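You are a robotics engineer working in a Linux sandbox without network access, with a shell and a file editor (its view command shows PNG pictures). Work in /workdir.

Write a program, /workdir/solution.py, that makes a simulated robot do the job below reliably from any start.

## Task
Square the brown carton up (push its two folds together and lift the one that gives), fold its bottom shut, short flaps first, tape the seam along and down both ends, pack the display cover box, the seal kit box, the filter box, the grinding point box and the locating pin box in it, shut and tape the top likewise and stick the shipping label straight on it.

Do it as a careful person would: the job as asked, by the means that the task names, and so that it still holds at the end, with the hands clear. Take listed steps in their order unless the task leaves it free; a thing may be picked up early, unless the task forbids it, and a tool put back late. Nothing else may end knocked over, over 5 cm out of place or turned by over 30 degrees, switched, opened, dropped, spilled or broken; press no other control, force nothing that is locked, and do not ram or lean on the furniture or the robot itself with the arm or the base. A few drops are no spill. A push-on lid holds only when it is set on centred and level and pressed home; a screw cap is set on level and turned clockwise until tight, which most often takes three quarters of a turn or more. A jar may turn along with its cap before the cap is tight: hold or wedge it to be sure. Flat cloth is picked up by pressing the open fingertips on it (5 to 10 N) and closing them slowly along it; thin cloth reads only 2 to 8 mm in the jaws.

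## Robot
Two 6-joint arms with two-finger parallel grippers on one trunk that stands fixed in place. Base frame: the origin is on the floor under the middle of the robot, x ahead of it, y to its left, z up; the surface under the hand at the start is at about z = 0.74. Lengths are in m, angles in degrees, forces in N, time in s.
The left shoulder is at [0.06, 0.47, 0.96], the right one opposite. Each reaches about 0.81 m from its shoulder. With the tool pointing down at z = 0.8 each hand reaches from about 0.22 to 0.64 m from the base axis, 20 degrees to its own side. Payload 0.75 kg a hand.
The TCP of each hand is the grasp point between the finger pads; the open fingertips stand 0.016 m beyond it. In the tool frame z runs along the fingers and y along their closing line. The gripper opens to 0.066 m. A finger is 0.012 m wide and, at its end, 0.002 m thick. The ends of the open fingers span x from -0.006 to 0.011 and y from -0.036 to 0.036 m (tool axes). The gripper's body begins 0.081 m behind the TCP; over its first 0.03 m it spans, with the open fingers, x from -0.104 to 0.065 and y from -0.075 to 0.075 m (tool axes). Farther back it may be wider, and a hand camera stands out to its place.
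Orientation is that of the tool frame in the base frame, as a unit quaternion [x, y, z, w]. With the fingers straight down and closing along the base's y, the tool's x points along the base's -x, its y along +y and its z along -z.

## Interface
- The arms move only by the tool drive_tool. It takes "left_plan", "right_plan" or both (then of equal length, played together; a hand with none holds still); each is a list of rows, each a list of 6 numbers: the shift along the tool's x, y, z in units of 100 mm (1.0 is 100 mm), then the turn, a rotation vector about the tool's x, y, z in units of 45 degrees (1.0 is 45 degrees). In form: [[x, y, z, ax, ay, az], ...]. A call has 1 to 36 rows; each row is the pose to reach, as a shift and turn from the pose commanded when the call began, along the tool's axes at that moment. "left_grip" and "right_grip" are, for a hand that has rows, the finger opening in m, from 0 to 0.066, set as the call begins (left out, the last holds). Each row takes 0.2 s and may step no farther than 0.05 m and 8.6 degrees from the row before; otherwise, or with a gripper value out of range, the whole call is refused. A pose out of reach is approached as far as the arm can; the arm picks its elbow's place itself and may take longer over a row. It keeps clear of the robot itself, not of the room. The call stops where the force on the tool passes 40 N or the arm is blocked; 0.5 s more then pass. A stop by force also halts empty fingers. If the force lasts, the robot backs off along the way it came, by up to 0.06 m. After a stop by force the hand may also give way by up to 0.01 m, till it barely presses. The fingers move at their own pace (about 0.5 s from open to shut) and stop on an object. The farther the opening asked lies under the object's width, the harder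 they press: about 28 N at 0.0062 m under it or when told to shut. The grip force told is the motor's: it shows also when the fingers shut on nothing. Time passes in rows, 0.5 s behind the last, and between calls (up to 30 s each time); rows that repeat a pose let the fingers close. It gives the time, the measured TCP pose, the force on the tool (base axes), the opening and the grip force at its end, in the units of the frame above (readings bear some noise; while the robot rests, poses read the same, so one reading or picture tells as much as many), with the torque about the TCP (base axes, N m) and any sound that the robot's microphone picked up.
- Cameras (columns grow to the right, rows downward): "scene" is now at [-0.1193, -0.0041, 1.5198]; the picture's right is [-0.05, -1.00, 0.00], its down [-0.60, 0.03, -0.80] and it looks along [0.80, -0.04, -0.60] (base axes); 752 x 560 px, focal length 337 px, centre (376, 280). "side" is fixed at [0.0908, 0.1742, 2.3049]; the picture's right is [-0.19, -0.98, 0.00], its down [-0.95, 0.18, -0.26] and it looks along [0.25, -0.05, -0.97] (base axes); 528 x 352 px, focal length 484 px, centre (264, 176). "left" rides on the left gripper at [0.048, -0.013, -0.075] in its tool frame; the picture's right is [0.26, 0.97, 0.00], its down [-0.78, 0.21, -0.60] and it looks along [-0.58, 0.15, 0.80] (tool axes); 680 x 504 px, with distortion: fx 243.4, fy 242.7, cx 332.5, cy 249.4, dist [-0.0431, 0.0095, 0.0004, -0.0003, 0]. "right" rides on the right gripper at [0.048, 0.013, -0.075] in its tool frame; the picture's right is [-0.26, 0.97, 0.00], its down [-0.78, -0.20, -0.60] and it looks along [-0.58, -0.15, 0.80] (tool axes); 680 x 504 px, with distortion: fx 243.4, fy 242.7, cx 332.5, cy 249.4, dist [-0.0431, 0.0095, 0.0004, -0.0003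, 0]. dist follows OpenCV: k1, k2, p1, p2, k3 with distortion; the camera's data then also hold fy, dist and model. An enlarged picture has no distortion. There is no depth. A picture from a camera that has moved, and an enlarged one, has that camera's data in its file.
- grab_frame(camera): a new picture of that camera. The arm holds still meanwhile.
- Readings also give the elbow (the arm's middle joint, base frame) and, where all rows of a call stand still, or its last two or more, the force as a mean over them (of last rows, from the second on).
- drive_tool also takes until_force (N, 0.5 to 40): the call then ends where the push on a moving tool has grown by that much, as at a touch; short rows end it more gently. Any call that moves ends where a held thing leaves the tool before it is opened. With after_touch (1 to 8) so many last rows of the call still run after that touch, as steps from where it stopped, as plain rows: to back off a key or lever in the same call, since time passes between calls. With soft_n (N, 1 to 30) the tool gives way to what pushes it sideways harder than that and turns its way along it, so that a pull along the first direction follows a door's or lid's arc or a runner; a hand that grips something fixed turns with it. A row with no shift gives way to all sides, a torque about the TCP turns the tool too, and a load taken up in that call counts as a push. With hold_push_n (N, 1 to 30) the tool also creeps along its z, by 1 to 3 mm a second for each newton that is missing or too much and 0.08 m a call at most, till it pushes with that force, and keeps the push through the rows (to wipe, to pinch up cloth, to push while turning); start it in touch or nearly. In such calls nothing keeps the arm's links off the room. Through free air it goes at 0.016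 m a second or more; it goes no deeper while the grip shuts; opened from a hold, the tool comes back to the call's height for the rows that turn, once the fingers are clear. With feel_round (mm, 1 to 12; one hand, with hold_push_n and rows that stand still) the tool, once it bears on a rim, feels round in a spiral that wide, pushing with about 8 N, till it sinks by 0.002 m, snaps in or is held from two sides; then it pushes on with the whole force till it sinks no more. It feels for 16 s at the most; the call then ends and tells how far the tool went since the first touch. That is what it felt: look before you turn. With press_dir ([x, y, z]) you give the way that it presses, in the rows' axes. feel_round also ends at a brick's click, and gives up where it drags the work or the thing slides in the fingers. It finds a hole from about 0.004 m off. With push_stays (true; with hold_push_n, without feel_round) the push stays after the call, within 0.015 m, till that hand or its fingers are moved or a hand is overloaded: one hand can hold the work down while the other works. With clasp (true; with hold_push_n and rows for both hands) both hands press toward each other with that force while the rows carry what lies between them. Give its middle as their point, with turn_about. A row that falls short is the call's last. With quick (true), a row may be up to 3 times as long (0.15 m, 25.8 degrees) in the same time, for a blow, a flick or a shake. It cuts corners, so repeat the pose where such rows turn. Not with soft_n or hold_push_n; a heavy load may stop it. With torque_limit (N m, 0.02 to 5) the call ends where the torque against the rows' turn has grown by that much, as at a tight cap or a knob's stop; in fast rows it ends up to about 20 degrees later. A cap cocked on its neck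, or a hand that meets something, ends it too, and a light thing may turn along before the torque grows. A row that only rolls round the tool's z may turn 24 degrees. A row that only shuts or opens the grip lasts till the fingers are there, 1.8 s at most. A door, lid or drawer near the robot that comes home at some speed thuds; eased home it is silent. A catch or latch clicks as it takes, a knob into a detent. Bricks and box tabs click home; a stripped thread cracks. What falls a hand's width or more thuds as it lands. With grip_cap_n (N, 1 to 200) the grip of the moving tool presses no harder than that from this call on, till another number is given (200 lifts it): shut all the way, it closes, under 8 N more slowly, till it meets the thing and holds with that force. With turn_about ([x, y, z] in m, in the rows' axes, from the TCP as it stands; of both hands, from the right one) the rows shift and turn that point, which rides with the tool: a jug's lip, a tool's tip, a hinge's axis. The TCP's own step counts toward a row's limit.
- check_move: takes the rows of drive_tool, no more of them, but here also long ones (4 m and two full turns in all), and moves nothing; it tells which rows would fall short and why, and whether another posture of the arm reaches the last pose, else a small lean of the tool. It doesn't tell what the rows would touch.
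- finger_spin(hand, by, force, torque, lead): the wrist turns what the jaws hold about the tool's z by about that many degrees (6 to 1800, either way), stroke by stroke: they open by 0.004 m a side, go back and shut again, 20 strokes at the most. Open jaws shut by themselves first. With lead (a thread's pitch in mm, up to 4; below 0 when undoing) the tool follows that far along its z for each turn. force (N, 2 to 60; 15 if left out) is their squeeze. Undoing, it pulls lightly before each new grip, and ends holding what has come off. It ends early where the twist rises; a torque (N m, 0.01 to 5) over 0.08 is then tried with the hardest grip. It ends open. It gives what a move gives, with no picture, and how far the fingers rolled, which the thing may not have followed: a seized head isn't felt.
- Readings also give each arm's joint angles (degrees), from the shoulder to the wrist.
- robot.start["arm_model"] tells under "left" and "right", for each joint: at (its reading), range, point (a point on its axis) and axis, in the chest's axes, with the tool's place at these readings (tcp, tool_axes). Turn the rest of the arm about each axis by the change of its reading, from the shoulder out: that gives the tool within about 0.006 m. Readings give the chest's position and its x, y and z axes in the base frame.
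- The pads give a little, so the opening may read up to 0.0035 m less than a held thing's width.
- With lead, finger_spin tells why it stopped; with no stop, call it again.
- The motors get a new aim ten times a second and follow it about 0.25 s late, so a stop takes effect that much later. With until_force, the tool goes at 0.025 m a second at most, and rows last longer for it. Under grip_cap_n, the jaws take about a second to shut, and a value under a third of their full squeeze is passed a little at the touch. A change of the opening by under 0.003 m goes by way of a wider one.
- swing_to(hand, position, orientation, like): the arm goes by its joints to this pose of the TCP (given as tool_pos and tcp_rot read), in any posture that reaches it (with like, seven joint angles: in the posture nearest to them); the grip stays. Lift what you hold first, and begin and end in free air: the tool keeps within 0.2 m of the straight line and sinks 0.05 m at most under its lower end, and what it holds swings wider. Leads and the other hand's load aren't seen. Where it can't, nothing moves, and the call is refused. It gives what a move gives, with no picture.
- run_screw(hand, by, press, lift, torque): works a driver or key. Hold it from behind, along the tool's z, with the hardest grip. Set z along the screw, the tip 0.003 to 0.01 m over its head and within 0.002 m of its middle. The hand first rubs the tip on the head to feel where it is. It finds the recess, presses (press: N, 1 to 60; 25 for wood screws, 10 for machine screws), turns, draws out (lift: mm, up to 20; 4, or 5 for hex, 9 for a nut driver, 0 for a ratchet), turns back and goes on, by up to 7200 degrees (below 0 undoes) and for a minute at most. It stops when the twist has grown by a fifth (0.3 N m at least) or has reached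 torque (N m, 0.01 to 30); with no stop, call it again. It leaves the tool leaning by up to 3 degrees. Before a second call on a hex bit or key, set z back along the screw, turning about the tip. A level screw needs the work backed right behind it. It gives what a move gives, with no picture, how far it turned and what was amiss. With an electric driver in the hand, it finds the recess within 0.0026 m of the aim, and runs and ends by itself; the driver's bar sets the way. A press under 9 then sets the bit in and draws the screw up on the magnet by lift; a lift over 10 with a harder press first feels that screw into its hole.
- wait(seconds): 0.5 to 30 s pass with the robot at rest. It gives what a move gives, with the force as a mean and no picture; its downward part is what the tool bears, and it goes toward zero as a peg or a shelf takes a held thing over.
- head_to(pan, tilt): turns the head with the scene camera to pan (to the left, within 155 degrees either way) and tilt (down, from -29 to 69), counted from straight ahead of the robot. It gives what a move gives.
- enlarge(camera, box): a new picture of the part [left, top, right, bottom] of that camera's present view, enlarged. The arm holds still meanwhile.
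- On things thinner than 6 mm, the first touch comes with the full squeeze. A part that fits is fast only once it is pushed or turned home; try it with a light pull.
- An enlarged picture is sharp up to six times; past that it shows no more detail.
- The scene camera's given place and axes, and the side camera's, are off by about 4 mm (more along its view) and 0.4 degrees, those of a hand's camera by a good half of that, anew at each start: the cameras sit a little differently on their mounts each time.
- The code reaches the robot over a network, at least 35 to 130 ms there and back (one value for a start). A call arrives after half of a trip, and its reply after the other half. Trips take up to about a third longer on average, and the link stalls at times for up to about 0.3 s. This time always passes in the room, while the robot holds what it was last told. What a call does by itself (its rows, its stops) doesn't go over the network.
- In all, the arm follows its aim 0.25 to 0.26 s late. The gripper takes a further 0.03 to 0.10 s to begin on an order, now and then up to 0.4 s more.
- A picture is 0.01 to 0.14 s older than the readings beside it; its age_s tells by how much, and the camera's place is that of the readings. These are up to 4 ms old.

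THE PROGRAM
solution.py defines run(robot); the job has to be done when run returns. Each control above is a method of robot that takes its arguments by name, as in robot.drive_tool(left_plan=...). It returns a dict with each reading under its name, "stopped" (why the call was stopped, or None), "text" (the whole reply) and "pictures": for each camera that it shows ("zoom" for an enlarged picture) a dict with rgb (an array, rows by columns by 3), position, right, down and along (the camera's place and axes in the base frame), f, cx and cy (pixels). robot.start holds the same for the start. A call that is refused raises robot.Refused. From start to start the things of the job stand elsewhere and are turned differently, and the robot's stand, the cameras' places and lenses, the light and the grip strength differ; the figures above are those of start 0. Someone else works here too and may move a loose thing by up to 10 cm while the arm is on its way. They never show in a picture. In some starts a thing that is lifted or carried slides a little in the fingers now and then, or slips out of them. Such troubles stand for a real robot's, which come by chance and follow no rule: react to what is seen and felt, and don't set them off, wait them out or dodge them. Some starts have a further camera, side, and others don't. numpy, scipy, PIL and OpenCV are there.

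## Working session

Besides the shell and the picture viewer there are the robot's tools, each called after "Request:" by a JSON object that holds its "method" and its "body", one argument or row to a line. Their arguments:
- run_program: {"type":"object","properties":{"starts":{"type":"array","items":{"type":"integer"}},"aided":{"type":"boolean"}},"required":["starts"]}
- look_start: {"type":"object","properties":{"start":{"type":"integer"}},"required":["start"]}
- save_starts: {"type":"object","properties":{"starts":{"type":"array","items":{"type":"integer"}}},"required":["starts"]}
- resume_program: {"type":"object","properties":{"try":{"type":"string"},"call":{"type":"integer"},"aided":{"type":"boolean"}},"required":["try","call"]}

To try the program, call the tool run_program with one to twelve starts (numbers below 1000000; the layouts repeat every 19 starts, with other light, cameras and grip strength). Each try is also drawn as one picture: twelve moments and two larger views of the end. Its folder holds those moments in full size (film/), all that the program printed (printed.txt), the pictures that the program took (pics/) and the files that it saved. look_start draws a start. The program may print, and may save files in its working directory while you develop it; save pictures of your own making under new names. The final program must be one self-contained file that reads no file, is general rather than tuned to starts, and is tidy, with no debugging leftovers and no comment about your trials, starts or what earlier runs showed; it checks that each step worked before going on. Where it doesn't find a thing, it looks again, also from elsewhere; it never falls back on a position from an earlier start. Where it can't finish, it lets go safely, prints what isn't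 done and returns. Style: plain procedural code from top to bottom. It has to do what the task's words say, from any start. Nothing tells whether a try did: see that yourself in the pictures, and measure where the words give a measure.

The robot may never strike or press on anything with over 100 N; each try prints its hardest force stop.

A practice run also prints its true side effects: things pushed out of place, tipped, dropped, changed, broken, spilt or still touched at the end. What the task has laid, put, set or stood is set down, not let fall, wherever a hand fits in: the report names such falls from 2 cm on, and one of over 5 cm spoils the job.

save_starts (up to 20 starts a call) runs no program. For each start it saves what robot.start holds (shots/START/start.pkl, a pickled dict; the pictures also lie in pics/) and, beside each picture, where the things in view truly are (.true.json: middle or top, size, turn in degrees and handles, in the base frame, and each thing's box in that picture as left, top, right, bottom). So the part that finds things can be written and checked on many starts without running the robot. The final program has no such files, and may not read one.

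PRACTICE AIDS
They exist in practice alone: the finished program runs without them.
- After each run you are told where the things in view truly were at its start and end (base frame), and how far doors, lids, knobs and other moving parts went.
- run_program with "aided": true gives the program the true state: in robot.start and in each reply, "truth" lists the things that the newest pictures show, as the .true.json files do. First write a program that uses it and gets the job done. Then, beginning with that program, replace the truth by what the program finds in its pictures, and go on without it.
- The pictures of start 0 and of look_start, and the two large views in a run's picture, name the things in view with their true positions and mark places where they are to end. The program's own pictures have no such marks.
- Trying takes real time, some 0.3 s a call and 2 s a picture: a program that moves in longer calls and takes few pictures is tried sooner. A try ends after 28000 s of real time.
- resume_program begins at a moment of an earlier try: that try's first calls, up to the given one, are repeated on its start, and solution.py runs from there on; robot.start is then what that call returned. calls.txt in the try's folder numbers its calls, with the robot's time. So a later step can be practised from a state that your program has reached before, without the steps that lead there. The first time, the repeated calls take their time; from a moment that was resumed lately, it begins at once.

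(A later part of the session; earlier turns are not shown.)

Request:
{"method": "run_program", "body": {
  "starts": [116,117,121,122,126,127,129,128,125,120,124,132]
}}

```text
start 116: the program ran to its end; ended at 728 s after 504 calls; force stops 0; side effects: none; picture: runs/098_start116/film.png
truly, at the start (base frame, m): brown carton middle [0.465, 0.125, 0.742], turned -90.0 degrees; display cover box middle [0.344, 0.31, 0.752], turned -98.0 degrees; brown carton inside top [0.42, 0.125, 0.818], turned -90.0 degrees; seal kit box middle [0.67, 0.221, 0.752], turned -18.0 degrees; filter box middle [0.489, 0.428, 0.758], turned -147.0 degrees; grinding point box middle [0.357, 0.568, 0.751], turned 152.0 degrees; locating pin box middle [0.484, -0.443, 0.754], turned -180.0 degrees; shipping label middle [0.6, 0.37, 0.815], turned -90.0 degrees; brown carton left bottom flap middle [0.38, 0.16, 0.748], turned to 0.0 degrees (shut 90.0, open 0.0); brown carton back bottom flap middle [0.376, -0.025, 0.751], turned to 0.0 degrees (shut 90.0, open 0.0); brown carton front bottom flap middle [0.376, 0.125, 0.742], turned to 0.0 degrees (shut 90.0, open 0.0); brown carton left wall middle [0.465, 0.16, 0.748], turned to 2.0 degrees (shut 90.0, open 0.0); brown carton back wall middle [0.465, -0.025, 0.751], turned to 178.0 degrees (shut 90.0, open 0.0); brown carton left top flap middle [0.55, 0.16, 0.748], turned to 0.0 degrees (shut 90.0, open 0.0); brown carton front top flap middle [0.554, 0.125, 0.742], turned to 0.0 degrees (shut 90.0, open 0.0); label feeder middle [0.626, 0.37, 0.777], turned -90.0 degrees
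truly, at the end (base frame, m): brown carton middle [0.363, -0.066, 0.792], turned 155.0 degrees; display cover box middle [0.392, 0.002, 0.755], turned -118.0 degrees; brown carton inside top [0.395, 0.004, 0.748], turned 155.0 degrees; seal kit box middle [0.463, -0.008, 0.76], turned -28.0 degrees; filter box middle [0.41, 0.033, 0.785], turned -116.0 degrees; grinding point box middle [0.34, 0.045, 0.758], turned 63.0 degrees; locating pin box middle [0.386, -0.028, 0.781], turned 161.0 degrees; shipping label middle [0.405, 0.034, 0.845], turned -116.0 degrees; label feeder middle [0.626, 0.37, 0.777], turned -90.0 degrees; red tape gun middle [0.492, -0.272, 0.769], turned 15.0 degrees
truly, parts that move: brown carton left bottom flap turns from 90 (shut) to 0 (open) degrees: 0 at the start, 0 to 147.8 on the way, 89.7 at the end; brown carton back bottom flap turns from 90 (shut) to 0 (open) degrees: 0 at the start, 0 to 90.4 on the way, 90 at the end; brown carton front bottom flap turns from 90 (shut) to 0 (open) degrees: 0 at the start, -0.8 to 90.4 on the way, 90 at the end; brown carton left wall turns from 90 (shut) to 0 (open) degrees: 2 at the start, 2 to 135 on the way, 87.9 at the end; brown carton back wall turns from 90 (shut) to 0 (open) degrees: 178 at the start, 45 to 178 on the way, 92.1 at the end; brown carton left top flap turns from 90 (shut) to 0 (open) degrees: 0 at the start, 0 to 150.8 on the way, 91.5 at the end; brown carton front top flap turns from 90 (shut) to 0 (open) degrees: 0 at the start, -117.6 to 90.5 on the way, 90.3 at the end; brown carton back top flap turns from 90 (shut) to 0 (open) degrees: 0 at the start, -116.9 to 90.4 on the way, 90.3 at the end

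start 117: the program ran to its end; ended at 885 s after 604 calls; force stops 0; side effects: none; picture: runs/098_start117/film.png
truly, at the start (base frame, m): brown carton middle [0.462, 0.083, 0.742], turned -81.0 degrees; display cover box middle [0.542, 0.395, 0.752], turned 147.0 degrees; brown carton inside top [0.418, 0.076, 0.818], turned -81.0 degrees; seal kit box middle [0.595, 0.288, 0.752], turned -13.0 degrees; filter box middle [0.68, 0.16, 0.758], turned 85.0 degrees; grinding point box middle [0.583, 0.532, 0.751], turned -148.0 degrees; locating pin box middle [0.517, -0.459, 0.754], turned -40.0 degrees; shipping label middle [0.709, 0.37, 0.815], turned -80.0 degrees; brown carton back bottom flap middle [0.396, -0.079, 0.751], turned to 0.0 degrees (shut 90.0, open 0.0); brown carton front bottom flap middle [0.374, 0.069, 0.742], turned to 0.0 degrees (shut 90.0, open 0.0); brown carton left bottom flap middle [0.373, 0.105, 0.748], turned to 0.0 degrees (shut 90.0, open 0.0); brown carton back wall middle [0.484, -0.066, 0.751], turned to 178.0 degrees (shut 90.0, open 0.0); brown carton left wall middle [0.457, 0.117, 0.748], turned to 2.0 degrees (shut 90.0, open 0.0); brown carton left top flap middle [0.54, 0.13, 0.748], turned to 0.0 degrees (shut 90.0, open 0.0); brown carton back top flap middle [0.572, -0.052, 0.751], turned to 0.0 degrees (shut 90.0, open 0.0); brown carton front top flap middle [0.55, 0.096, 0.742], turned to 0.0 degrees (shut 90.0, open 0.0)
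truly, at the end (base frame, m): brown carton middle [0.389, -0.065, 0.792], turned 156.0 degrees; display cover box middle [0.423, 0.008, 0.757], turned 61.0 degrees; brown carton inside top [0.421, 0.005, 0.748], turned 156.0 degrees; seal kit box middle [0.488, -0.005, 0.76], turned -118.0 degrees; filter box middle [0.433, 0.037, 0.787], turned 61.0 degrees; grinding point box middle [0.366, 0.044, 0.758], turned 62.0 degrees; locating pin box middle [0.409, -0.026, 0.783], turned -22.0 degrees; shipping label middle [0.434, 0.04, 0.845], turned -115.0 degrees
truly, parts that move: brown carton back bottom flap turns from 90 (shut) to 0 (open) degrees: 0 at the start, 0 to 90.4 on the way, 90 at the end; brown carton front bottom flap turns from 90 (shut) to 0 (open) degrees: 0 at the start, -1.4 to 90.4 on the way, 90 at the end; brown carton left bottom flap turns from 90 (shut) to 0 (open) degrees: 0 at the start, 0 to 148 on the way, 89.7 at the end; brown carton back wall turns from 90 (shut) to 0 (open) degrees: 178 at the start, 45 to 178 on the way, 92 at the end; brown carton left wall turns from 90 (shut) to 0 (open) degrees: 2 at the start, 2 to 135 on the way, 88 at the end; brown carton left top flap turns from 90 (shut) to 0 (open) degrees: 0 at the start, 0 to 150.8 on the way, 91.5 at the end; brown carton back top flap turns from 90 (shut) to 0 (open) degrees: 0 at the start, -116.3 to 90.4 on the way, 90.4 at the end; brown carton front top flap turns from 90 (shut) to 0 (open) degrees: 0 at the start, -115.3 to 90.6 on the way, 90.3 at the end

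start 121: the program ran to its end; ended at 753 s after 493 calls; force stops 0; side effects: none; picture: runs/098_start121/film.png
truly, at the start (base frame, m): brown carton middle [0.371, 0.109, 0.742], turned -76.0 degrees; display cover box middle [0.329, 0.357, 0.752], turned 135.0 degrees; brown carton inside top [0.327, 0.098, 0.818], turned -76.0 degrees; seal kit box middle [0.508, 0.529, 0.752], turned 23.0 degrees; filter box middle [0.439, 0.35, 0.758], turned -18.0 degrees; grinding point box middle [0.333, 0.599, 0.751], turned -13.0 degrees; locating pin box middle [0.335, -0.425, 0.754], turned 119.0 degrees; shipping label middle [0.614, 0.334, 0.815], turned -80.0 degrees; brown carton back bottom flap middle [0.321, -0.058, 0.751], turned to 0.0 degrees (shut 90.0, open 0.0); brown carton front bottom flap middle [0.284, 0.087, 0.742], turned to 0.0 degrees (shut 90.0, open 0.0); brown carton left bottom flap middle [0.28, 0.122, 0.748], turned to 0.0 degrees (shut 90.0, open 0.0); brown carton back wall middle [0.407, -0.037, 0.751], turned to 178.0 degrees (shut 90.0, open 0.0); brown carton left wall middle [0.362, 0.143, 0.748], turned to 2.0 degrees (shut 90.0, open 0.0); brown carton back top flap middle [0.493, -0.015, 0.751], turned to 0.0 degrees (shut 90.0, open 0.0); brown carton front top flap middle [0.457, 0.13, 0.742], turned to 0.0 degrees (shut 90.0, open 0.0); brown carton left top flap middle [0.444, 0.163, 0.748], turned to 0.0 degrees (shut 90.0, open 0.0)
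truly, at the end (base frame, m): brown carton middle [0.354, -0.066, 0.792], turned 159.0 degrees; display cover box middle [0.378, 0.003, 0.755], turned 70.0 degrees; brown carton inside top [0.381, 0.006, 0.748], turned 159.0 degrees; seal kit box middle [0.449, -0.002, 0.76], turned -20.0 degrees; filter box middle [0.392, 0.037, 0.785], turned -110.0 degrees; grinding point box middle [0.324, 0.043, 0.758], turned -110.0 degrees; locating pin box middle [0.369, -0.025, 0.781], turned 162.0 degrees; shipping label middle [0.387, 0.039, 0.845], turned -110.0 degrees; red tape gun middle [0.45, -0.275, 0.769], turned 8.0 degrees; label feeder middle [0.64, 0.338, 0.777], turned -80.0 degrees
truly, parts that move: brown carton back bottom flap turns from 90 (shut) to 0 (open) degrees: 0 at the start, 0 to 90.3 on the way, 90 at the end; brown carton front bottom flap turns from 90 (shut) to 0 (open) degrees: 0 at the start, -0.8 to 90.4 on the way, 90 at the end; brown carton left bottom flap turns from 90 (shut) to 0 (open) degrees: 0 at the start, 0 to 148.9 on the way, 89.7 at the end; brown carton back wall turns from 90 (shut) to 0 (open) degrees: 178 at the start, 45 to 178 on the way, 92.1 at the end; brown carton left wall turns from 90 (shut) to 0 (open) degrees: 2 at the start, 2 to 135 on the way, 87.9 at the end; brown carton back top flap turns from 90 (shut) to 0 (open) degrees: 0 at the start, -117.8 to 90.4 on the way, 90.3 at the end; brown carton front top flap turns from 90 (shut) to 0 (open) degrees: 0 at the start, -117.3 to 90.4 on the way, 90.2 at the end; brown carton left top flap turns from 90 (shut) to 0 (open) degrees: 0 at the start, 0 to 150.8 on the way, 91.3 at the end

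start 122: the program ran to its end; ended at 497 s after 375 calls; force stops 0; side effects: none; picture: runs/098_start122/film.png
truly, at the start (base frame, m): brown carton middle [0.326, 0.074, 0.742], turned -93.0 degrees; display cover box middle [0.287, 0.354, 0.752], turned 143.0 degrees; brown carton inside top [0.281, 0.077, 0.818], turned -93.0 degrees; seal kit box middle [0.412, 0.309, 0.752], turned 110.0 degrees; filter box middle [0.281, 0.502, 0.758], turned 167.0 degrees; grinding point box middle [0.397, 0.41, 0.751], turned 157.0 degrees; locating pin box middle [0.263, -0.501, 0.754], turned 116.0 degrees; shipping label middle [0.521, 0.345, 0.815], turned -65.0 degrees; brown carton front bottom flap middle [0.237, 0.08, 0.742], turned to 0.0 degrees (shut 90.0, open 0.0); brown carton left wall middle [0.328, 0.109, 0.748], turned to 2.0 degrees (shut 90.0, open 0.0); brown carton left bottom flap middle [0.243, 0.114, 0.748], turned to 0.0 degrees (shut 90.0, open 0.0); brown carton back wall middle [0.317, -0.075, 0.751], turned to 178.0 degrees (shut 90.0, open 0.0); brown carton back bottom flap middle [0.228, -0.07, 0.751], turned to 0.0 degrees (shut 90.0, open 0.0); brown carton front top flap middle [0.414, 0.069, 0.742], turned to 0.0 degrees (shut 90.0, open 0.0); brown carton left top flap middle [0.413, 0.104, 0.748], turned to 0.0 degrees (shut 90.0, open 0.0); brown carton back top flap middle [0.405, -0.081, 0.751], turned to 0.0 degrees (shut 90.0, open 0.0)
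truly, at the end (base frame, m): brown carton middle [0.354, -0.063, 0.792], turned 154.0 degrees; display cover box middle [0.386, 0.011, 0.756], turned 62.0 degrees; brown carton inside top [0.388, 0.006, 0.748], turned 154.0 degrees; seal kit box middle [0.452, -0.005, 0.76], turned 62.0 degrees; filter box middle [0.4, 0.04, 0.786], turned 62.0 degrees; grinding point box middle [0.332, 0.052, 0.758], turned -118.0 degrees; locating pin box middle [0.367, -0.02, 0.782], turned 155.0 degrees; shipping label middle [0.521, 0.345, 0.815], turned -65.0 degrees; red tape gun middle [0.456, -0.342, 0.769], turned 3.0 degrees; label feeder middle [0.545, 0.356, 0.777], turned -65.0 degrees
truly, parts that move: brown carton front bottom flap turns from 90 (shut) to 0 (open) degrees: 0 at the start, -0.6 to 90.5 on the way, 90.2 at the end; brown carton left wall turns from 90 (shut) to 0 (open) degrees: 2 at the start, 2 to 135 on the way, 88.5 at the end; brown carton left bottom flap turns from 90 (shut) to 0 (open) degrees: 0 at the start, 0 to 148.2 on the way, 89.9 at the end; brown carton back wall turns from 90 (shut) to 0 (open) degrees: 178 at the start, 45 to 178 on the way, 91.5 at the end; brown carton back bottom flap turns from 90 (shut) to 0 (open) degrees: 0 at the start, 0 to 90.3 on the way, 90.1 at the end; brown carton front top flap turns from 90 (shut) to 0 (open) degrees: 0 at the start, -116.3 to 2.5 on the way, -66.1 at the end; brown carton left top flap turns from 90 (shut) to 0 (open) degrees: 0 at the start, 0 to 0 on the way, -0 at the end; brown carton back top flap turns from 90 (shut) to 0 (open) degrees: 0 at the start, -114.5 to 0.2 on the way, -64.9 at the end
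Stopped: the carton is not to be seen. Not done: shutting the top, taping the top, labelling.

start 126: the program ran to its end; ended at 738 s after 504 calls; force stops 0; side effects: none; picture: runs/098_start126/film.png
truly, at the start (base frame, m): brown carton middle [0.465, 0.125, 0.742], turned -90.0 degrees; display cover box middle [0.383, 0.32, 0.752], turned -40.0 degrees; brown carton inside top [0.42, 0.125, 0.818], turned -90.0 degrees; seal kit box middle [0.651, 0.262, 0.752], turned 109.0 degrees; filter box middle [0.344, 0.464, 0.758], turned -49.0 degrees; grinding point box middle [0.521, 0.486, 0.751], turned -145.0 degrees; locating pin box middle [0.466, -0.43, 0.754], turned 52.0 degrees; shipping label middle [0.6, 0.37, 0.815], turned -90.0 degrees; brown carton left bottom flap middle [0.38, 0.16, 0.748], turned to 0.0 degrees (shut 90.0, open 0.0); brown carton left wall middle [0.465, 0.16, 0.748], turned to 2.0 degrees (shut 90.0, open 0.0); brown carton front bottom flap middle [0.376, 0.125, 0.742], turned to 0.0 degrees (shut 90.0, open 0.0); brown carton back bottom flap middle [0.376, -0.025, 0.751], turned to 0.0 degrees (shut 90.0, open 0.0); brown carton left top flap middle [0.55, 0.16, 0.748], turned to 0.0 degrees (shut 90.0, open 0.0); brown carton back wall middle [0.465, -0.025, 0.751], turned to 178.0 degrees (shut 90.0, open 0.0); label feeder middle [0.626, 0.37, 0.777], turned -90.0 degrees; brown carton front top flap middle [0.554, 0.125, 0.742], turned to 0.0 degrees (shut 90.0, open 0.0)
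truly, at the end (base frame, m): brown carton middle [0.348, -0.063, 0.792], turned 156.0 degrees; display cover box middle [0.381, 0.009, 0.757], turned -116.0 degrees; brown carton inside top [0.379, 0.007, 0.748], turned 156.0 degrees; seal kit box middle [0.443, -0.002, 0.76], turned -116.0 degrees; filter box middle [0.393, 0.039, 0.789], turned -116.0 degrees; grinding point box middle [0.326, 0.047, 0.758], turned 64.0 degrees; locating pin box middle [0.366, -0.028, 0.782], turned 152.0 degrees; shipping label middle [0.389, 0.036, 0.845], turned -115.0 degrees; label feeder middle [0.626, 0.37, 0.777], turned -90.0 degrees; red tape gun middle [0.498, -0.277, 0.769], turned 7.0 degrees
truly, parts that move: brown carton left bottom flap turns from 90 (shut) to 0 (open) degrees: 0 at the start, 0 to 148.6 on the way, 89.7 at the end; brown carton left wall turns from 90 (shut) to 0 (open) degrees: 2 at the start, 2 to 135 on the way, 87.6 at the end; brown carton front bottom flap turns from 90 (shut) to 0 (open) degrees: 0 at the start, 0 to 90.4 on the way, 90 at the end; brown carton back bottom flap turns from 90 (shut) to 0 (open) degrees: 0 at the start, 0 to 90.3 on the way, 90 at the end; brown carton left top flap turns from 90 (shut) to 0 (open) degrees: 0 at the start, 0 to 150.8 on the way, 91.4 at the end; brown carton back wall turns from 90 (shut) to 0 (open) degrees: 178 at the start, 45 to 178 on the way, 92.4 at the end; brown carton front top flap turns from 90 (shut) to 0 (open) degrees: 0 at the start, -116.7 to 90.5 on the way, 90.2 at the end; brown carton back top flap turns from 90 (shut) to 0 (open) degrees: 0 at the start, -117.6 to 90.4 on the way, 90.3 at the end

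start 127: the program ran to its end; ended at 745 s after 491 calls; force stops 0; side effects: none; picture: runs/098_start127/film.png
truly, at the start (base frame, m): brown carton middle [0.465, 0.125, 0.742], turned -90.0 degrees; display cover box middle [0.365, 0.35, 0.752], turned -90.0 degrees; brown carton inside top [0.42, 0.125, 0.818], turned -90.0 degrees; seal kit box middle [0.448, 0.422, 0.752], turned 3.0 degrees; filter box middle [0.468, 0.499, 0.758], turned 61.0 degrees; grinding point box middle [0.48, 0.349, 0.751], turned 47.0 degrees; locating pin box middle [0.341, -0.442, 0.754], turned 92.0 degrees; shipping label middle [0.6, 0.37, 0.815], turned -90.0 degrees; brown carton back bottom flap middle [0.376, -0.025, 0.751], turned to 0.0 degrees (shut 90.0, open 0.0); brown carton back wall middle [0.465, -0.025, 0.751], turned to 178.0 degrees (shut 90.0, open 0.0); brown carton front bottom flap middle [0.376, 0.125, 0.742], turned to 0.0 degrees (shut 90.0, open 0.0); brown carton left bottom flap middle [0.38, 0.16, 0.748], turned to 0.0 degrees (shut 90.0, open 0.0); brown carton back top flap middle [0.554, -0.025, 0.751], turned to 0.0 degrees (shut 90.0, open 0.0); brown carton left wall middle [0.465, 0.16, 0.748], turned to 2.0 degrees (shut 90.0, open 0.0); brown carton front top flap middle [0.554, 0.125, 0.742], turned to 0.0 degrees (shut 90.0, open 0.0); red tape gun middle [0.489, -0.276, 0.769], turned 10.0 degrees
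truly, at the end (base frame, m): brown carton middle [0.359, -0.07, 0.792], turned 158.0 degrees; display cover box middle [0.394, 0.008, 0.757], turned -110.0 degrees; brown carton inside top [0.388, 0.001, 0.748], turned 158.0 degrees; seal kit box middle [0.459, -0.006, 0.76], turned -110.0 degrees; filter box middle [0.403, 0.039, 0.787], turned 71.0 degrees; grinding point box middle [0.334, 0.04, 0.758], turned -110.0 degrees; locating pin box middle [0.37, -0.03, 0.783], turned 162.0 degrees; shipping label middle [0.398, 0.034, 0.845], turned -110.0 degrees; label feeder middle [0.626, 0.37, 0.777], turned -90.0 degrees; red tape gun middle [0.5, -0.274, 0.769], turned 14.0 degrees
truly, parts that move: brown carton back bottom flap turns from 90 (shut) to 0 (open) degrees: 0 at the start, 0 to 90.4 on the way, 90 at the end; brown carton back wall turns from 90 (shut) to 0 (open) degrees: 178 at the start, 45 to 178 on the way, 92.2 at the end; brown carton front bottom flap turns from 90 (shut) to 0 (open) degrees: 0 at the start, -0.8 to 90.4 on the way, 90 at the end; brown carton left bottom flap turns from 90 (shut) to 0 (open) degrees: 0 at the start, 0 to 149.2 on the way, 89.7 at the end; brown carton back top flap turns from 90 (shut) to 0 (open) degrees: 0 at the start, -119.9 to 90.4 on the way, 90.3 at the end; brown carton left wall turns from 90 (shut) to 0 (open) degrees: 2 at the start, 2 to 135 on the way, 87.8 at the end; brown carton front top flap turns from 90 (shut) to 0 (open) degrees: 0 at the start, -116.8 to 90.5 on the way, 90.2 at the end; brown carton left top flap turns from 90 (shut) to 0 (open) degrees: 0 at the start, 0 to 150.8 on the way, 91.5 at the end

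start 129: the program ran to its end; ended at 749 s after 494 calls; force stops 0; side effects: none; picture: runs/098_start129/film.png
truly, at the start (base frame, m): brown carton middle [0.446, 0.079, 0.742], turned -81.0 degrees; display cover box middle [0.379, 0.319, 0.752], turned 9.0 degrees; brown carton inside top [0.402, 0.072, 0.818], turned -81.0 degrees; seal kit box middle [0.481, 0.312, 0.752], turned -176.0 degrees; filter box middle [0.471, 0.428, 0.758], turned 67.0 degrees; grinding point box middle [0.415, 0.546, 0.751], turned -83.0 degrees; locating pin box middle [0.383, -0.492, 0.754], turned -99.0 degrees; shipping label middle [0.609, 0.33, 0.815], turned -70.0 degrees; brown carton back bottom flap middle [0.382, -0.083, 0.751], turned to 0.0 degrees (shut 90.0, open 0.0); brown carton back wall middle [0.47, -0.069, 0.751], turned to 178.0 degrees (shut 90.0, open 0.0); brown carton front bottom flap middle [0.358, 0.065, 0.742], turned to 0.0 degrees (shut 90.0, open 0.0); brown carton left bottom flap middle [0.356, 0.1, 0.748], turned to 0.0 degrees (shut 90.0, open 0.0); brown carton left wall middle [0.44, 0.114, 0.748], turned to 2.0 degrees (shut 90.0, open 0.0); brown carton back top flap middle [0.558, -0.054, 0.751], turned to 0.0 degrees (shut 90.0, open 0.0); brown carton front top flap middle [0.533, 0.094, 0.742], turned to 0.0 degrees (shut 90.0, open 0.0); brown carton left top flap middle [0.524, 0.128, 0.748], turned to 0.0 degrees (shut 90.0, open 0.0)
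truly, at the end (base frame, m): brown carton middle [0.347, -0.063, 0.792], turned 157.0 degrees; display cover box middle [0.373, 0.01, 0.755], turned 65.0 degrees; brown carton inside top [0.377, 0.008, 0.748], turned 157.0 degrees; seal kit box middle [0.443, -0.003, 0.76], turned 156.0 degrees; filter box middle [0.392, 0.04, 0.785], turned 66.0 degrees; grinding point box middle [0.318, 0.047, 0.758], turned -114.0 degrees; locating pin box middle [0.368, -0.025, 0.781], turned -22.0 degrees; shipping label middle [0.385, 0.037, 0.845], turned -113.0 degrees; red tape gun middle [0.504, -0.308, 0.769], turned -15.0 degrees; label feeder middle [0.633, 0.339, 0.777], turned -70.0 degrees
truly, parts that move: brown carton back bottom flap turns from 90 (shut) to 0 (open) degrees: 0 at the start, 0 to 90.4 on the way, 90 at the end; brown carton back wall turns from 90 (shut) to 0 (open) degrees: 178 at the start, 45 to 178 on the way, 92.3 at the end; brown carton front bottom flap turns from 90 (shut) to 0 (open) degrees: 0 at the start, -1.2 to 90.4 on the way, 90 at the end; brown carton left bottom flap turns from 90 (shut) to 0 (open) degrees: 0 at the start, 0 to 148.1 on the way, 89.7 at the end; brown carton left wall turns from 90 (shut) to 0 (open) degrees: 2 at the start, 2 to 135 on the way, 87.7 at the end; brown carton back top flap turns from 90 (shut) to 0 (open) degrees: 0 at the start, -119.4 to 90.4 on the way, 90.3 at the end; brown carton front top flap turns from 90 (shut) to 0 (open) degrees: 0 at the start, -118.2 to 90.5 on the way, 90.2 at the end; brown carton left top flap turns from 90 (shut) to 0 (open) degrees: 0 at the start, 0 to 150.8 on the way, 91.4 at the end

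start 128: the program ran to its end; ended at 719 s after 492 calls; force stops 0; side effects: none; picture: runs/098_start128/film.png
truly, at the start (base frame, m): brown carton middle [0.465, 0.125, 0.742], turned -90.0 degrees; display cover box middle [0.48, 0.433, 0.752], turned -44.0 degrees; brown carton inside top [0.42, 0.125, 0.818], turned -90.0 degrees; seal kit box middle [0.522, 0.284, 0.752], turned -87.0 degrees; filter box middle [0.339, 0.564, 0.758], turned 50.0 degrees; grinding point box middle [0.378, 0.313, 0.751], turned 41.0 degrees; locating pin box middle [0.401, -0.451, 0.754], turned -22.0 degrees; shipping label middle [0.6, 0.37, 0.815], turned -90.0 degrees; brown carton back bottom flap middle [0.376, -0.025, 0.751], turned to 0.0 degrees (shut 90.0, open 0.0); brown carton front bottom flap middle [0.376, 0.125, 0.742], turned to 0.0 degrees (shut 90.0, open 0.0); brown carton left bottom flap middle [0.38, 0.16, 0.748], turned to 0.0 degrees (shut 90.0, open 0.0); brown carton back wall middle [0.465, -0.025, 0.751], turned to 178.0 degrees (shut 90.0, open 0.0); brown carton left wall middle [0.465, 0.16, 0.748], turned to 2.0 degrees (shut 90.0, open 0.0); label feeder middle [0.626, 0.37, 0.777], turned -90.0 degrees; brown carton back top flap middle [0.554, -0.025, 0.751], turned to 0.0 degrees (shut 90.0, open 0.0); brown carton front top flap middle [0.554, 0.125, 0.742], turned to 0.0 degrees (shut 90.0, open 0.0)
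truly, at the end (base frame, m): brown carton middle [0.35, -0.061, 0.792], turned 159.0 degrees; display cover box middle [0.381, 0.019, 0.755], turned -109.0 degrees; seal kit box middle [0.446, 0.0, 0.76], turned -109.0 degrees; filter box middle [0.391, 0.048, 0.785], turned 71.0 degrees; grinding point box middle [0.316, 0.05, 0.758], turned 70.0 degrees; locating pin box middle [0.369, -0.022, 0.781], turned -24.0 degrees; shipping label middle [0.386, 0.042, 0.845], turned -109.0 degrees; red tape gun middle [0.503, -0.277, 0.769], turned 9.0 degrees; label feeder middle [0.626, 0.37, 0.777], turned -90.0 degrees
truly, parts that move: brown carton back bottom flap turns from 90 (shut) to 0 (open) degrees: 0 at the start, 0 to 90.3 on the way, 90 at the end; brown carton front bottom flap turns from 90 (shut) to 0 (open) degrees: 0 at the start, 0 to 90.4 on the way, 90 at the end; brown carton left bottom flap turns from 90 (shut) to 0 (open) degrees: 0 at the start, 0 to 148.8 on the way, 89.7 at the end; brown carton back wall turns from 90 (shut) to 0 (open) degrees: 178 at the start, 45 to 178 on the way, 92.5 at the end; brown carton left wall turns from 90 (shut) to 0 (open) degrees: 2 at the start, 2 to 135 on the way, 87.5 at the end; brown carton back top flap turns from 90 (shut) to 0 (open) degrees: 0 at the start, -116.1 to 90.4 on the way, 90.3 at the end; brown carton front top flap turns from 90 (shut) to 0 (open) degrees: 0 at the start, -117.5 to 90.4 on the way, 90.1 at the end; brown carton left top flap turns from 90 (shut) to 0 (open) degrees: 0 at the start, 0 to 150.8 on the way, 91.4 at the end

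start 125: the program ran to its end; ended at 781 s after 526 calls; force stops 0; side effects: none; picture: runs/098_start125/film.png
truly, at the start (base frame, m): brown carton middle [0.39, 0.129, 0.742], turned -109.0 degrees; display cover box middle [0.257, 0.438, 0.752], turned -25.0 degrees; brown carton inside top [0.348, 0.144, 0.818], turned -109.0 degrees; seal kit box middle [0.412, 0.317, 0.752], turned -158.0 degrees; filter box middle [0.385, 0.464, 0.758], turned 51.0 degrees; grinding point box middle [0.244, 0.567, 0.751], turned 132.0 degrees; locating pin box middle [0.292, -0.447, 0.754], turned -122.0 degrees; shipping label middle [0.5, 0.37, 0.815], turned -90.0 degrees; brown carton back bottom flap middle [0.257, 0.017, 0.751], turned to 0.0 degrees (shut 90.0, open 0.0); brown carton back wall middle [0.341, -0.012, 0.751], turned to 178.0 degrees (shut 90.0, open 0.0); brown carton front bottom flap middle [0.306, 0.159, 0.742], turned to 0.0 degrees (shut 90.0, open 0.0); brown carton back top flap middle [0.424, -0.042, 0.751], turned to 0.0 degrees (shut 90.0, open 0.0); brown carton left bottom flap middle [0.322, 0.19, 0.748], turned to 0.0 degrees (shut 90.0, open 0.0); brown carton left wall middle [0.402, 0.162, 0.748], turned to 2.0 degrees (shut 90.0, open 0.0); brown carton front top flap middle [0.474, 0.1, 0.742], turned to 0.0 degrees (shut 90.0, open 0.0); brown carton left top flap middle [0.482, 0.134, 0.748], turned to 0.0 degrees (shut 90.0, open 0.0)
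truly, at the end (base frame, m): brown carton middle [0.356, -0.062, 0.792], turned 158.0 degrees; display cover box middle [0.39, 0.016, 0.755], turned -111.0 degrees; brown carton inside top [0.384, 0.009, 0.748], turned 158.0 degrees; seal kit box middle [0.454, -0.001, 0.76], turned 158.0 degrees; filter box middle [0.399, 0.045, 0.785], turned 68.0 degrees; grinding point box middle [0.326, 0.048, 0.758], turned 68.0 degrees; locating pin box middle [0.37, -0.021, 0.781], turned -21.0 degrees; shipping label middle [0.397, 0.041, 0.845], turned -112.0 degrees; label feeder middle [0.526, 0.37, 0.777], turned -90.0 degrees; red tape gun middle [0.398, -0.273, 0.769], turned 10.0 degrees
truly, parts that move: brown carton back bottom flap turns from 90 (shut) to 0 (open) degrees: 0 at the start, 0 to 90.3 on the way, 90 at the end; brown carton back wall turns from 90 (shut) to 0 (open) degrees: 178 at the start, 45 to 178 on the way, 92.2 at the end; brown carton front bottom flap turns from 90 (shut) to 0 (open) degrees: 0 at the start, -0.1 to 90.4 on the way, 90 at the end; brown carton back top flap turns from 90 (shut) to 0 (open) degrees: 0 at the start, -115.2 to 90.4 on the way, 90.3 at the end; brown carton left bottom flap turns from 90 (shut) to 0 (open) degrees: 0 at the start, 0 to 148.8 on the way, 89.7 at the end; brown carton left wall turns from 90 (shut) to 0 (open) degrees: 2 at the start, 2 to 98.2 on the way, 87.8 at the end; brown carton front top flap turns from 90 (shut) to 0 (open) degrees: 0 at the start, -117.1 to 90.5 on the way, 90.2 at the end; brown carton left top flap turns from 90 (shut) to 0 (open) degrees: 0 at the start, 0 to 150.7 on the way, 91.4 at the end

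start 120: the program ran to its end; ended at 816 s after 564 calls; force stops 0; side effects: none; picture: runs/098_start120/film.png
truly, at the start (base frame, m): brown carton middle [0.465, 0.125, 0.742], turned -90.0 degrees; display cover box middle [0.365, 0.35, 0.752], turned -90.0 degrees; brown carton inside top [0.42, 0.125, 0.818], turned -90.0 degrees; seal kit box middle [0.402, 0.515, 0.752], turned 23.0 degrees; filter box middle [0.654, 0.24, 0.758], turned 138.0 degrees; grinding point box middle [0.444, 0.39, 0.751], turned 73.0 degrees; locating pin box middle [0.373, -0.477, 0.754], turned 142.0 degrees; shipping label middle [0.6, 0.37, 0.815], turned -90.0 degrees; brown carton left bottom flap middle [0.38, 0.16, 0.748], turned to 0.0 degrees (shut 90.0, open 0.0); brown carton back bottom flap middle [0.376, -0.025, 0.751], turned to 0.0 degrees (shut 90.0, open 0.0); brown carton left wall middle [0.465, 0.16, 0.748], turned to 2.0 degrees (shut 90.0, open 0.0); label feeder middle [0.626, 0.37, 0.777], turned -90.0 degrees; brown carton front bottom flap middle [0.376, 0.125, 0.742], turned to 0.0 degrees (shut 90.0, open 0.0); brown carton back wall middle [0.465, -0.025, 0.751], turned to 178.0 degrees (shut 90.0, open 0.0); brown carton left top flap middle [0.55, 0.16, 0.748], turned to 0.0 degrees (shut 90.0, open 0.0); brown carton front top flap middle [0.554, 0.125, 0.742], turned to 0.0 degrees (shut 90.0, open 0.0)
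truly, at the end (base frame, m): brown carton middle [0.349, -0.064, 0.792], turned 158.0 degrees; display cover box middle [0.378, 0.004, 0.755], turned -107.0 degrees; brown carton inside top [0.377, 0.007, 0.748], turned 158.0 degrees; seal kit box middle [0.447, -0.001, 0.76], turned -17.0 degrees; filter box middle [0.394, 0.041, 0.785], turned 73.0 degrees; grinding point box middle [0.325, 0.044, 0.758], turned 73.0 degrees; locating pin box middle [0.364, -0.024, 0.781], turned 157.0 degrees; shipping label middle [0.387, 0.042, 0.847], turned -108.0 degrees; label feeder middle [0.626, 0.37, 0.777], turned -90.0 degrees; red tape gun middle [0.504, -0.279, 0.769], turned 9.0 degrees
truly, parts that move: brown carton left bottom flap turns from 90 (shut) to 0 (open) degrees: 0 at the start, 0 to 148.4 on the way, 89.7 at the end; brown carton back bottom flap turns from 90 (shut) to 0 (open) degrees: 0 at the start, 0 to 90.3 on the way, 90 at the end; brown carton left wall turns from 90 (shut) to 0 (open) degrees: 2 at the start, 2 to 135 on the way, 87.5 at the end; brown carton front bottom flap turns from 90 (shut) to 0 (open) degrees: 0 at the start, 0 to 90.3 on the way, 90 at the end; brown carton back wall turns from 90 (shut) to 0 (open) degrees: 178 at the start, 45 to 178 on the way, 92.5 at the end; brown carton left top flap turns from 90 (shut) to 0 (open) degrees: 0 at the start, 0 to 150.9 on the way, 91.3 at the end; brown carton front top flap turns from 90 (shut) to 0 (open) degrees: 0 at the start, -119.2 to 90.4 on the way, 88.1 at the end; brown carton back top flap turns from 90 (shut) to 0 (open) degrees: 0 at the start, -120.7 to 90.3 on the way, 88.9 at the end

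start 124: the program ran to its end; ended at 752 s after 498 calls; force stops 0; side effects: none; picture: runs/098_start124/film.png
truly, at the start (base frame, m): brown carton middle [0.452, 0.093, 0.742], turned -97.0 degrees; display cover box middle [0.434, 0.333, 0.752], turned -156.0 degrees; brown carton inside top [0.408, 0.098, 0.818], turned -97.0 degrees; seal kit box middle [0.307, 0.432, 0.752], turned -101.0 degrees; filter box middle [0.448, 0.479, 0.758], turned -98.0 degrees; grinding point box middle [0.291, 0.316, 0.751], turned 115.0 degrees; locating pin box middle [0.354, -0.518, 0.754], turned -25.0 degrees; shipping label middle [0.603, 0.327, 0.815], turned -106.0 degrees; red tape gun middle [0.451, -0.341, 0.769], turned 11.0 degrees; label feeder middle [0.628, 0.32, 0.777], turned -106.0 degrees; brown carton left bottom flap middle [0.372, 0.138, 0.748], turned to 0.0 degrees (shut 90.0, open 0.0); brown carton left wall middle [0.456, 0.127, 0.748], turned to 2.0 degrees (shut 90.0, open 0.0); brown carton front bottom flap middle [0.364, 0.104, 0.742], turned to 0.0 degrees (shut 90.0, open 0.0); brown carton left top flap middle [0.541, 0.117, 0.748], turned to 0.0 degrees (shut 90.0, open 0.0); brown carton front top flap middle [0.54, 0.081, 0.742], turned to 0.0 degrees (shut 90.0, open 0.0)
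truly, at the end (base frame, m): brown carton middle [0.352, -0.062, 0.792], turned 156.0 degrees; display cover box middle [0.39, 0.019, 0.755], turned -110.0 degrees; brown carton inside top [0.384, 0.008, 0.748], turned 156.0 degrees; seal kit box middle [0.457, -0.006, 0.76], turned 160.0 degrees; filter box middle [0.402, 0.045, 0.785], turned -110.0 degrees; grinding point box middle [0.328, 0.049, 0.758], turned 71.0 degrees; locating pin box middle [0.373, -0.024, 0.781], turned -26.0 degrees; shipping label middle [0.396, 0.042, 0.845], turned -112.0 degrees; red tape gun middle [0.468, -0.342, 0.769], turned 6.0 degrees; label feeder middle [0.628, 0.32, 0.777], turned -106.0 degrees
truly, parts that move: brown carton left bottom flap turns from 90 (shut) to 0 (open) degrees: 0 at the start, 0 to 148.8 on the way, 89.7 at the end; brown carton left wall turns from 90 (shut) to 0 (open) degrees: 2 at the start, 2 to 135 on the way, 87.6 at the end; brown carton front bottom flap turns from 90 (shut) to 0 (open) degrees: 0 at the start, -0.3 to 90.3 on the way, 90 at the end; brown carton left top flap turns from 90 (shut) to 0 (open) degrees: 0 at the start, 0 to 150.9 on the way, 91.4 at the end; brown carton front top flap turns from 90 (shut) to 0 (open) degrees: 0 at the start, -116.6 to 90.4 on the way, 90.1 at the end; brown carton back bottom flap turns from 90 (shut) to 0 (open) degrees: 0 at the start, 0 to 90.3 on the way, 90 at the end; brown carton back wall turns from 90 (shut) to 0 (open) degrees: 178 at the start, 45 to 178 on the way, 92.4 at the end; brown carton back top flap turns from 90 (shut) to 0 (open) degrees: 0 at the start, -117.7 to 90.4 on the way, 90.3 at the end

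start 132: the program ran to its end; ended at 74 s after 79 calls; force stops 0; side effects: none; picture: runs/098_start132/film.png
truly, at the start (base frame, m): brown carton middle [0.459, 0.122, 0.742], turned -94.0 degrees; display cover box middle [0.423, 0.344, 0.752], turned -42.0 degrees; brown carton inside top [0.415, 0.125, 0.818], turned -94.0 degrees; seal kit box middle [0.579, 0.313, 0.752], turned -53.0 degrees; filter box middle [0.486, 0.58, 0.758], turned -156.0 degrees; grinding point box middle [0.403, 0.455, 0.751], turned -161.0 degrees; locating pin box middle [0.458, -0.461, 0.754], turned -55.0 degrees; shipping label middle [0.715, 0.374, 0.815], turned -121.0 degrees; brown carton back bottom flap middle [0.36, -0.022, 0.751], turned to 0.0 degrees (shut 90.0, open 0.0); brown carton back wall middle [0.449, -0.028, 0.751], turned to 178.0 degrees (shut 90.0, open 0.0); brown carton front bottom flap middle [0.37, 0.128, 0.742], turned to 0.0 degrees (shut 90.0, open 0.0); brown carton left bottom flap middle [0.377, 0.163, 0.748], turned to 0.0 degrees (shut 90.0, open 0.0); brown carton left wall middle [0.462, 0.157, 0.748], turned to 2.0 degrees (shut 90.0, open 0.0); brown carton back top flap middle [0.537, -0.034, 0.751], turned to 0.0 degrees (shut 90.0, open 0.0); brown carton left top flap middle [0.546, 0.151, 0.748], turned to 0.0 degrees (shut 90.0, open 0.0); label feeder middle [0.737, 0.361, 0.777], turned -121.0 degrees
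truly, at the end (base frame, m): brown carton middle [0.459, 0.122, 0.742], turned -94.0 degrees; display cover box middle [0.423, 0.344, 0.752], turned -42.0 degrees; brown carton inside top [0.415, 0.125, 0.818], turned -94.0 degrees; seal kit box middle [0.579, 0.313, 0.752], turned -53.0 degrees; filter box middle [0.486, 0.58, 0.758], turned -156.0 degrees; grinding point box middle [0.403, 0.455, 0.751], turned -161.0 degrees; locating pin box middle [0.458, -0.461, 0.754], turned -55.0 degrees; shipping label middle [0.715, 0.374, 0.815], turned -121.0 degrees
truly, parts that move: brown carton back bottom flap turns from 90 (shut) to 0 (open) degrees: 0 at the start, 0 to 0 on the way, 0 at the end; brown carton back wall turns from 90 (shut) to 0 (open) degrees: 178 at the start, 178 to 178 on the way, 178 at the end; brown carton front bottom flap turns from 90 (shut) to 0 (open) degrees: 0 at the start, 0 to 0 on the way, 0 at the end; brown carton left bottom flap turns from 90 (shut) to 0 (open) degrees: 0 at the start, 0 to 0 on the way, 0 at the end; brown carton left wall turns from 90 (shut) to 0 (open) degrees: 2 at the start, 2 to 2 on the way, 2 at the end; brown carton back top flap turns from 90 (shut) to 0 (open) degrees: 0 at the start, 0 to 0 on the way, 0 at the end; brown carton left top flap turns from 90 (shut) to 0 (open) degrees: 0 at the start, 0 to 0 on the way, 0 at the end; brown carton front top flap turns from 90 (shut) to 0 (open) degrees: 0 at the start, 0 to 0 on the way, 0 at the end
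Stopped: the filter box is not to be seen. Not done: finding the things, squaring up, shutting the bottom, taping the bottom, packing, shutting the top, taping the top, labelling.
```

```bash
cd /workdir; ls runs/098_start122/pics | tail -8; ls runs/098_start132/pics | tail -30; cat runs/098_start132/printed.txt; cat runs/098_start122/printed.txt; cat dev/t2.py
```

```text
404_scene.json
404_scene.png
405_zoom.json
405_zoom.png
406_zoom.json
406_zoom.png
408_scene.json
408_scene.png
064_zoom.json
064_zoom.png
069_scene.json
069_scene.png
070_scene.json
070_scene.png
071_zoom.json
071_zoom.png
072_zoom.json
072_zoom.png
073_zoom.json
073_zoom.png
074_zoom.json
074_zoom.png
075_scene.json
075_scene.png
076_zoom.json
076_zoom.png
078_scene.json
078_scene.png
079_scene.json
079_scene.png
080_zoom.json
080_zoom.png
082_scene.json
082_scene.png
083_scene.json
083_scene.png
085_scene.json
085_scene.png
Stopped: the filter box is not to be seen. Not done: finding the things, squaring up, shutting the bottom, taping the bottom, packing, shutting the top, taping the top, labelling.
Stopped: the carton is not to be seen. Not done: shutting the top, taping the top, labelling.
exec(open('/workdir/dev/t1.py').read())
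import base64
def st(run,k):
    for l in open(f'/workdir/runs/{run}/states.txt'):
        n,b=eval(l[7:])
        if n==k: return pickle.loads(base64.b64decode(b))
def zoom(run,n):
    d='/workdir/runs/'+run
    en=[int(l.split()[0]) for l in open(d+'/calls.txt') if l.split()[-1]=='enlarge']
    Zs=dict(zip(en,sorted(glob.glob(d+'/pics/*_zoom.png'),key=lambda f:int(f.split('/')[-1].split('_')[0]))))
    return load(Zs[n])
```

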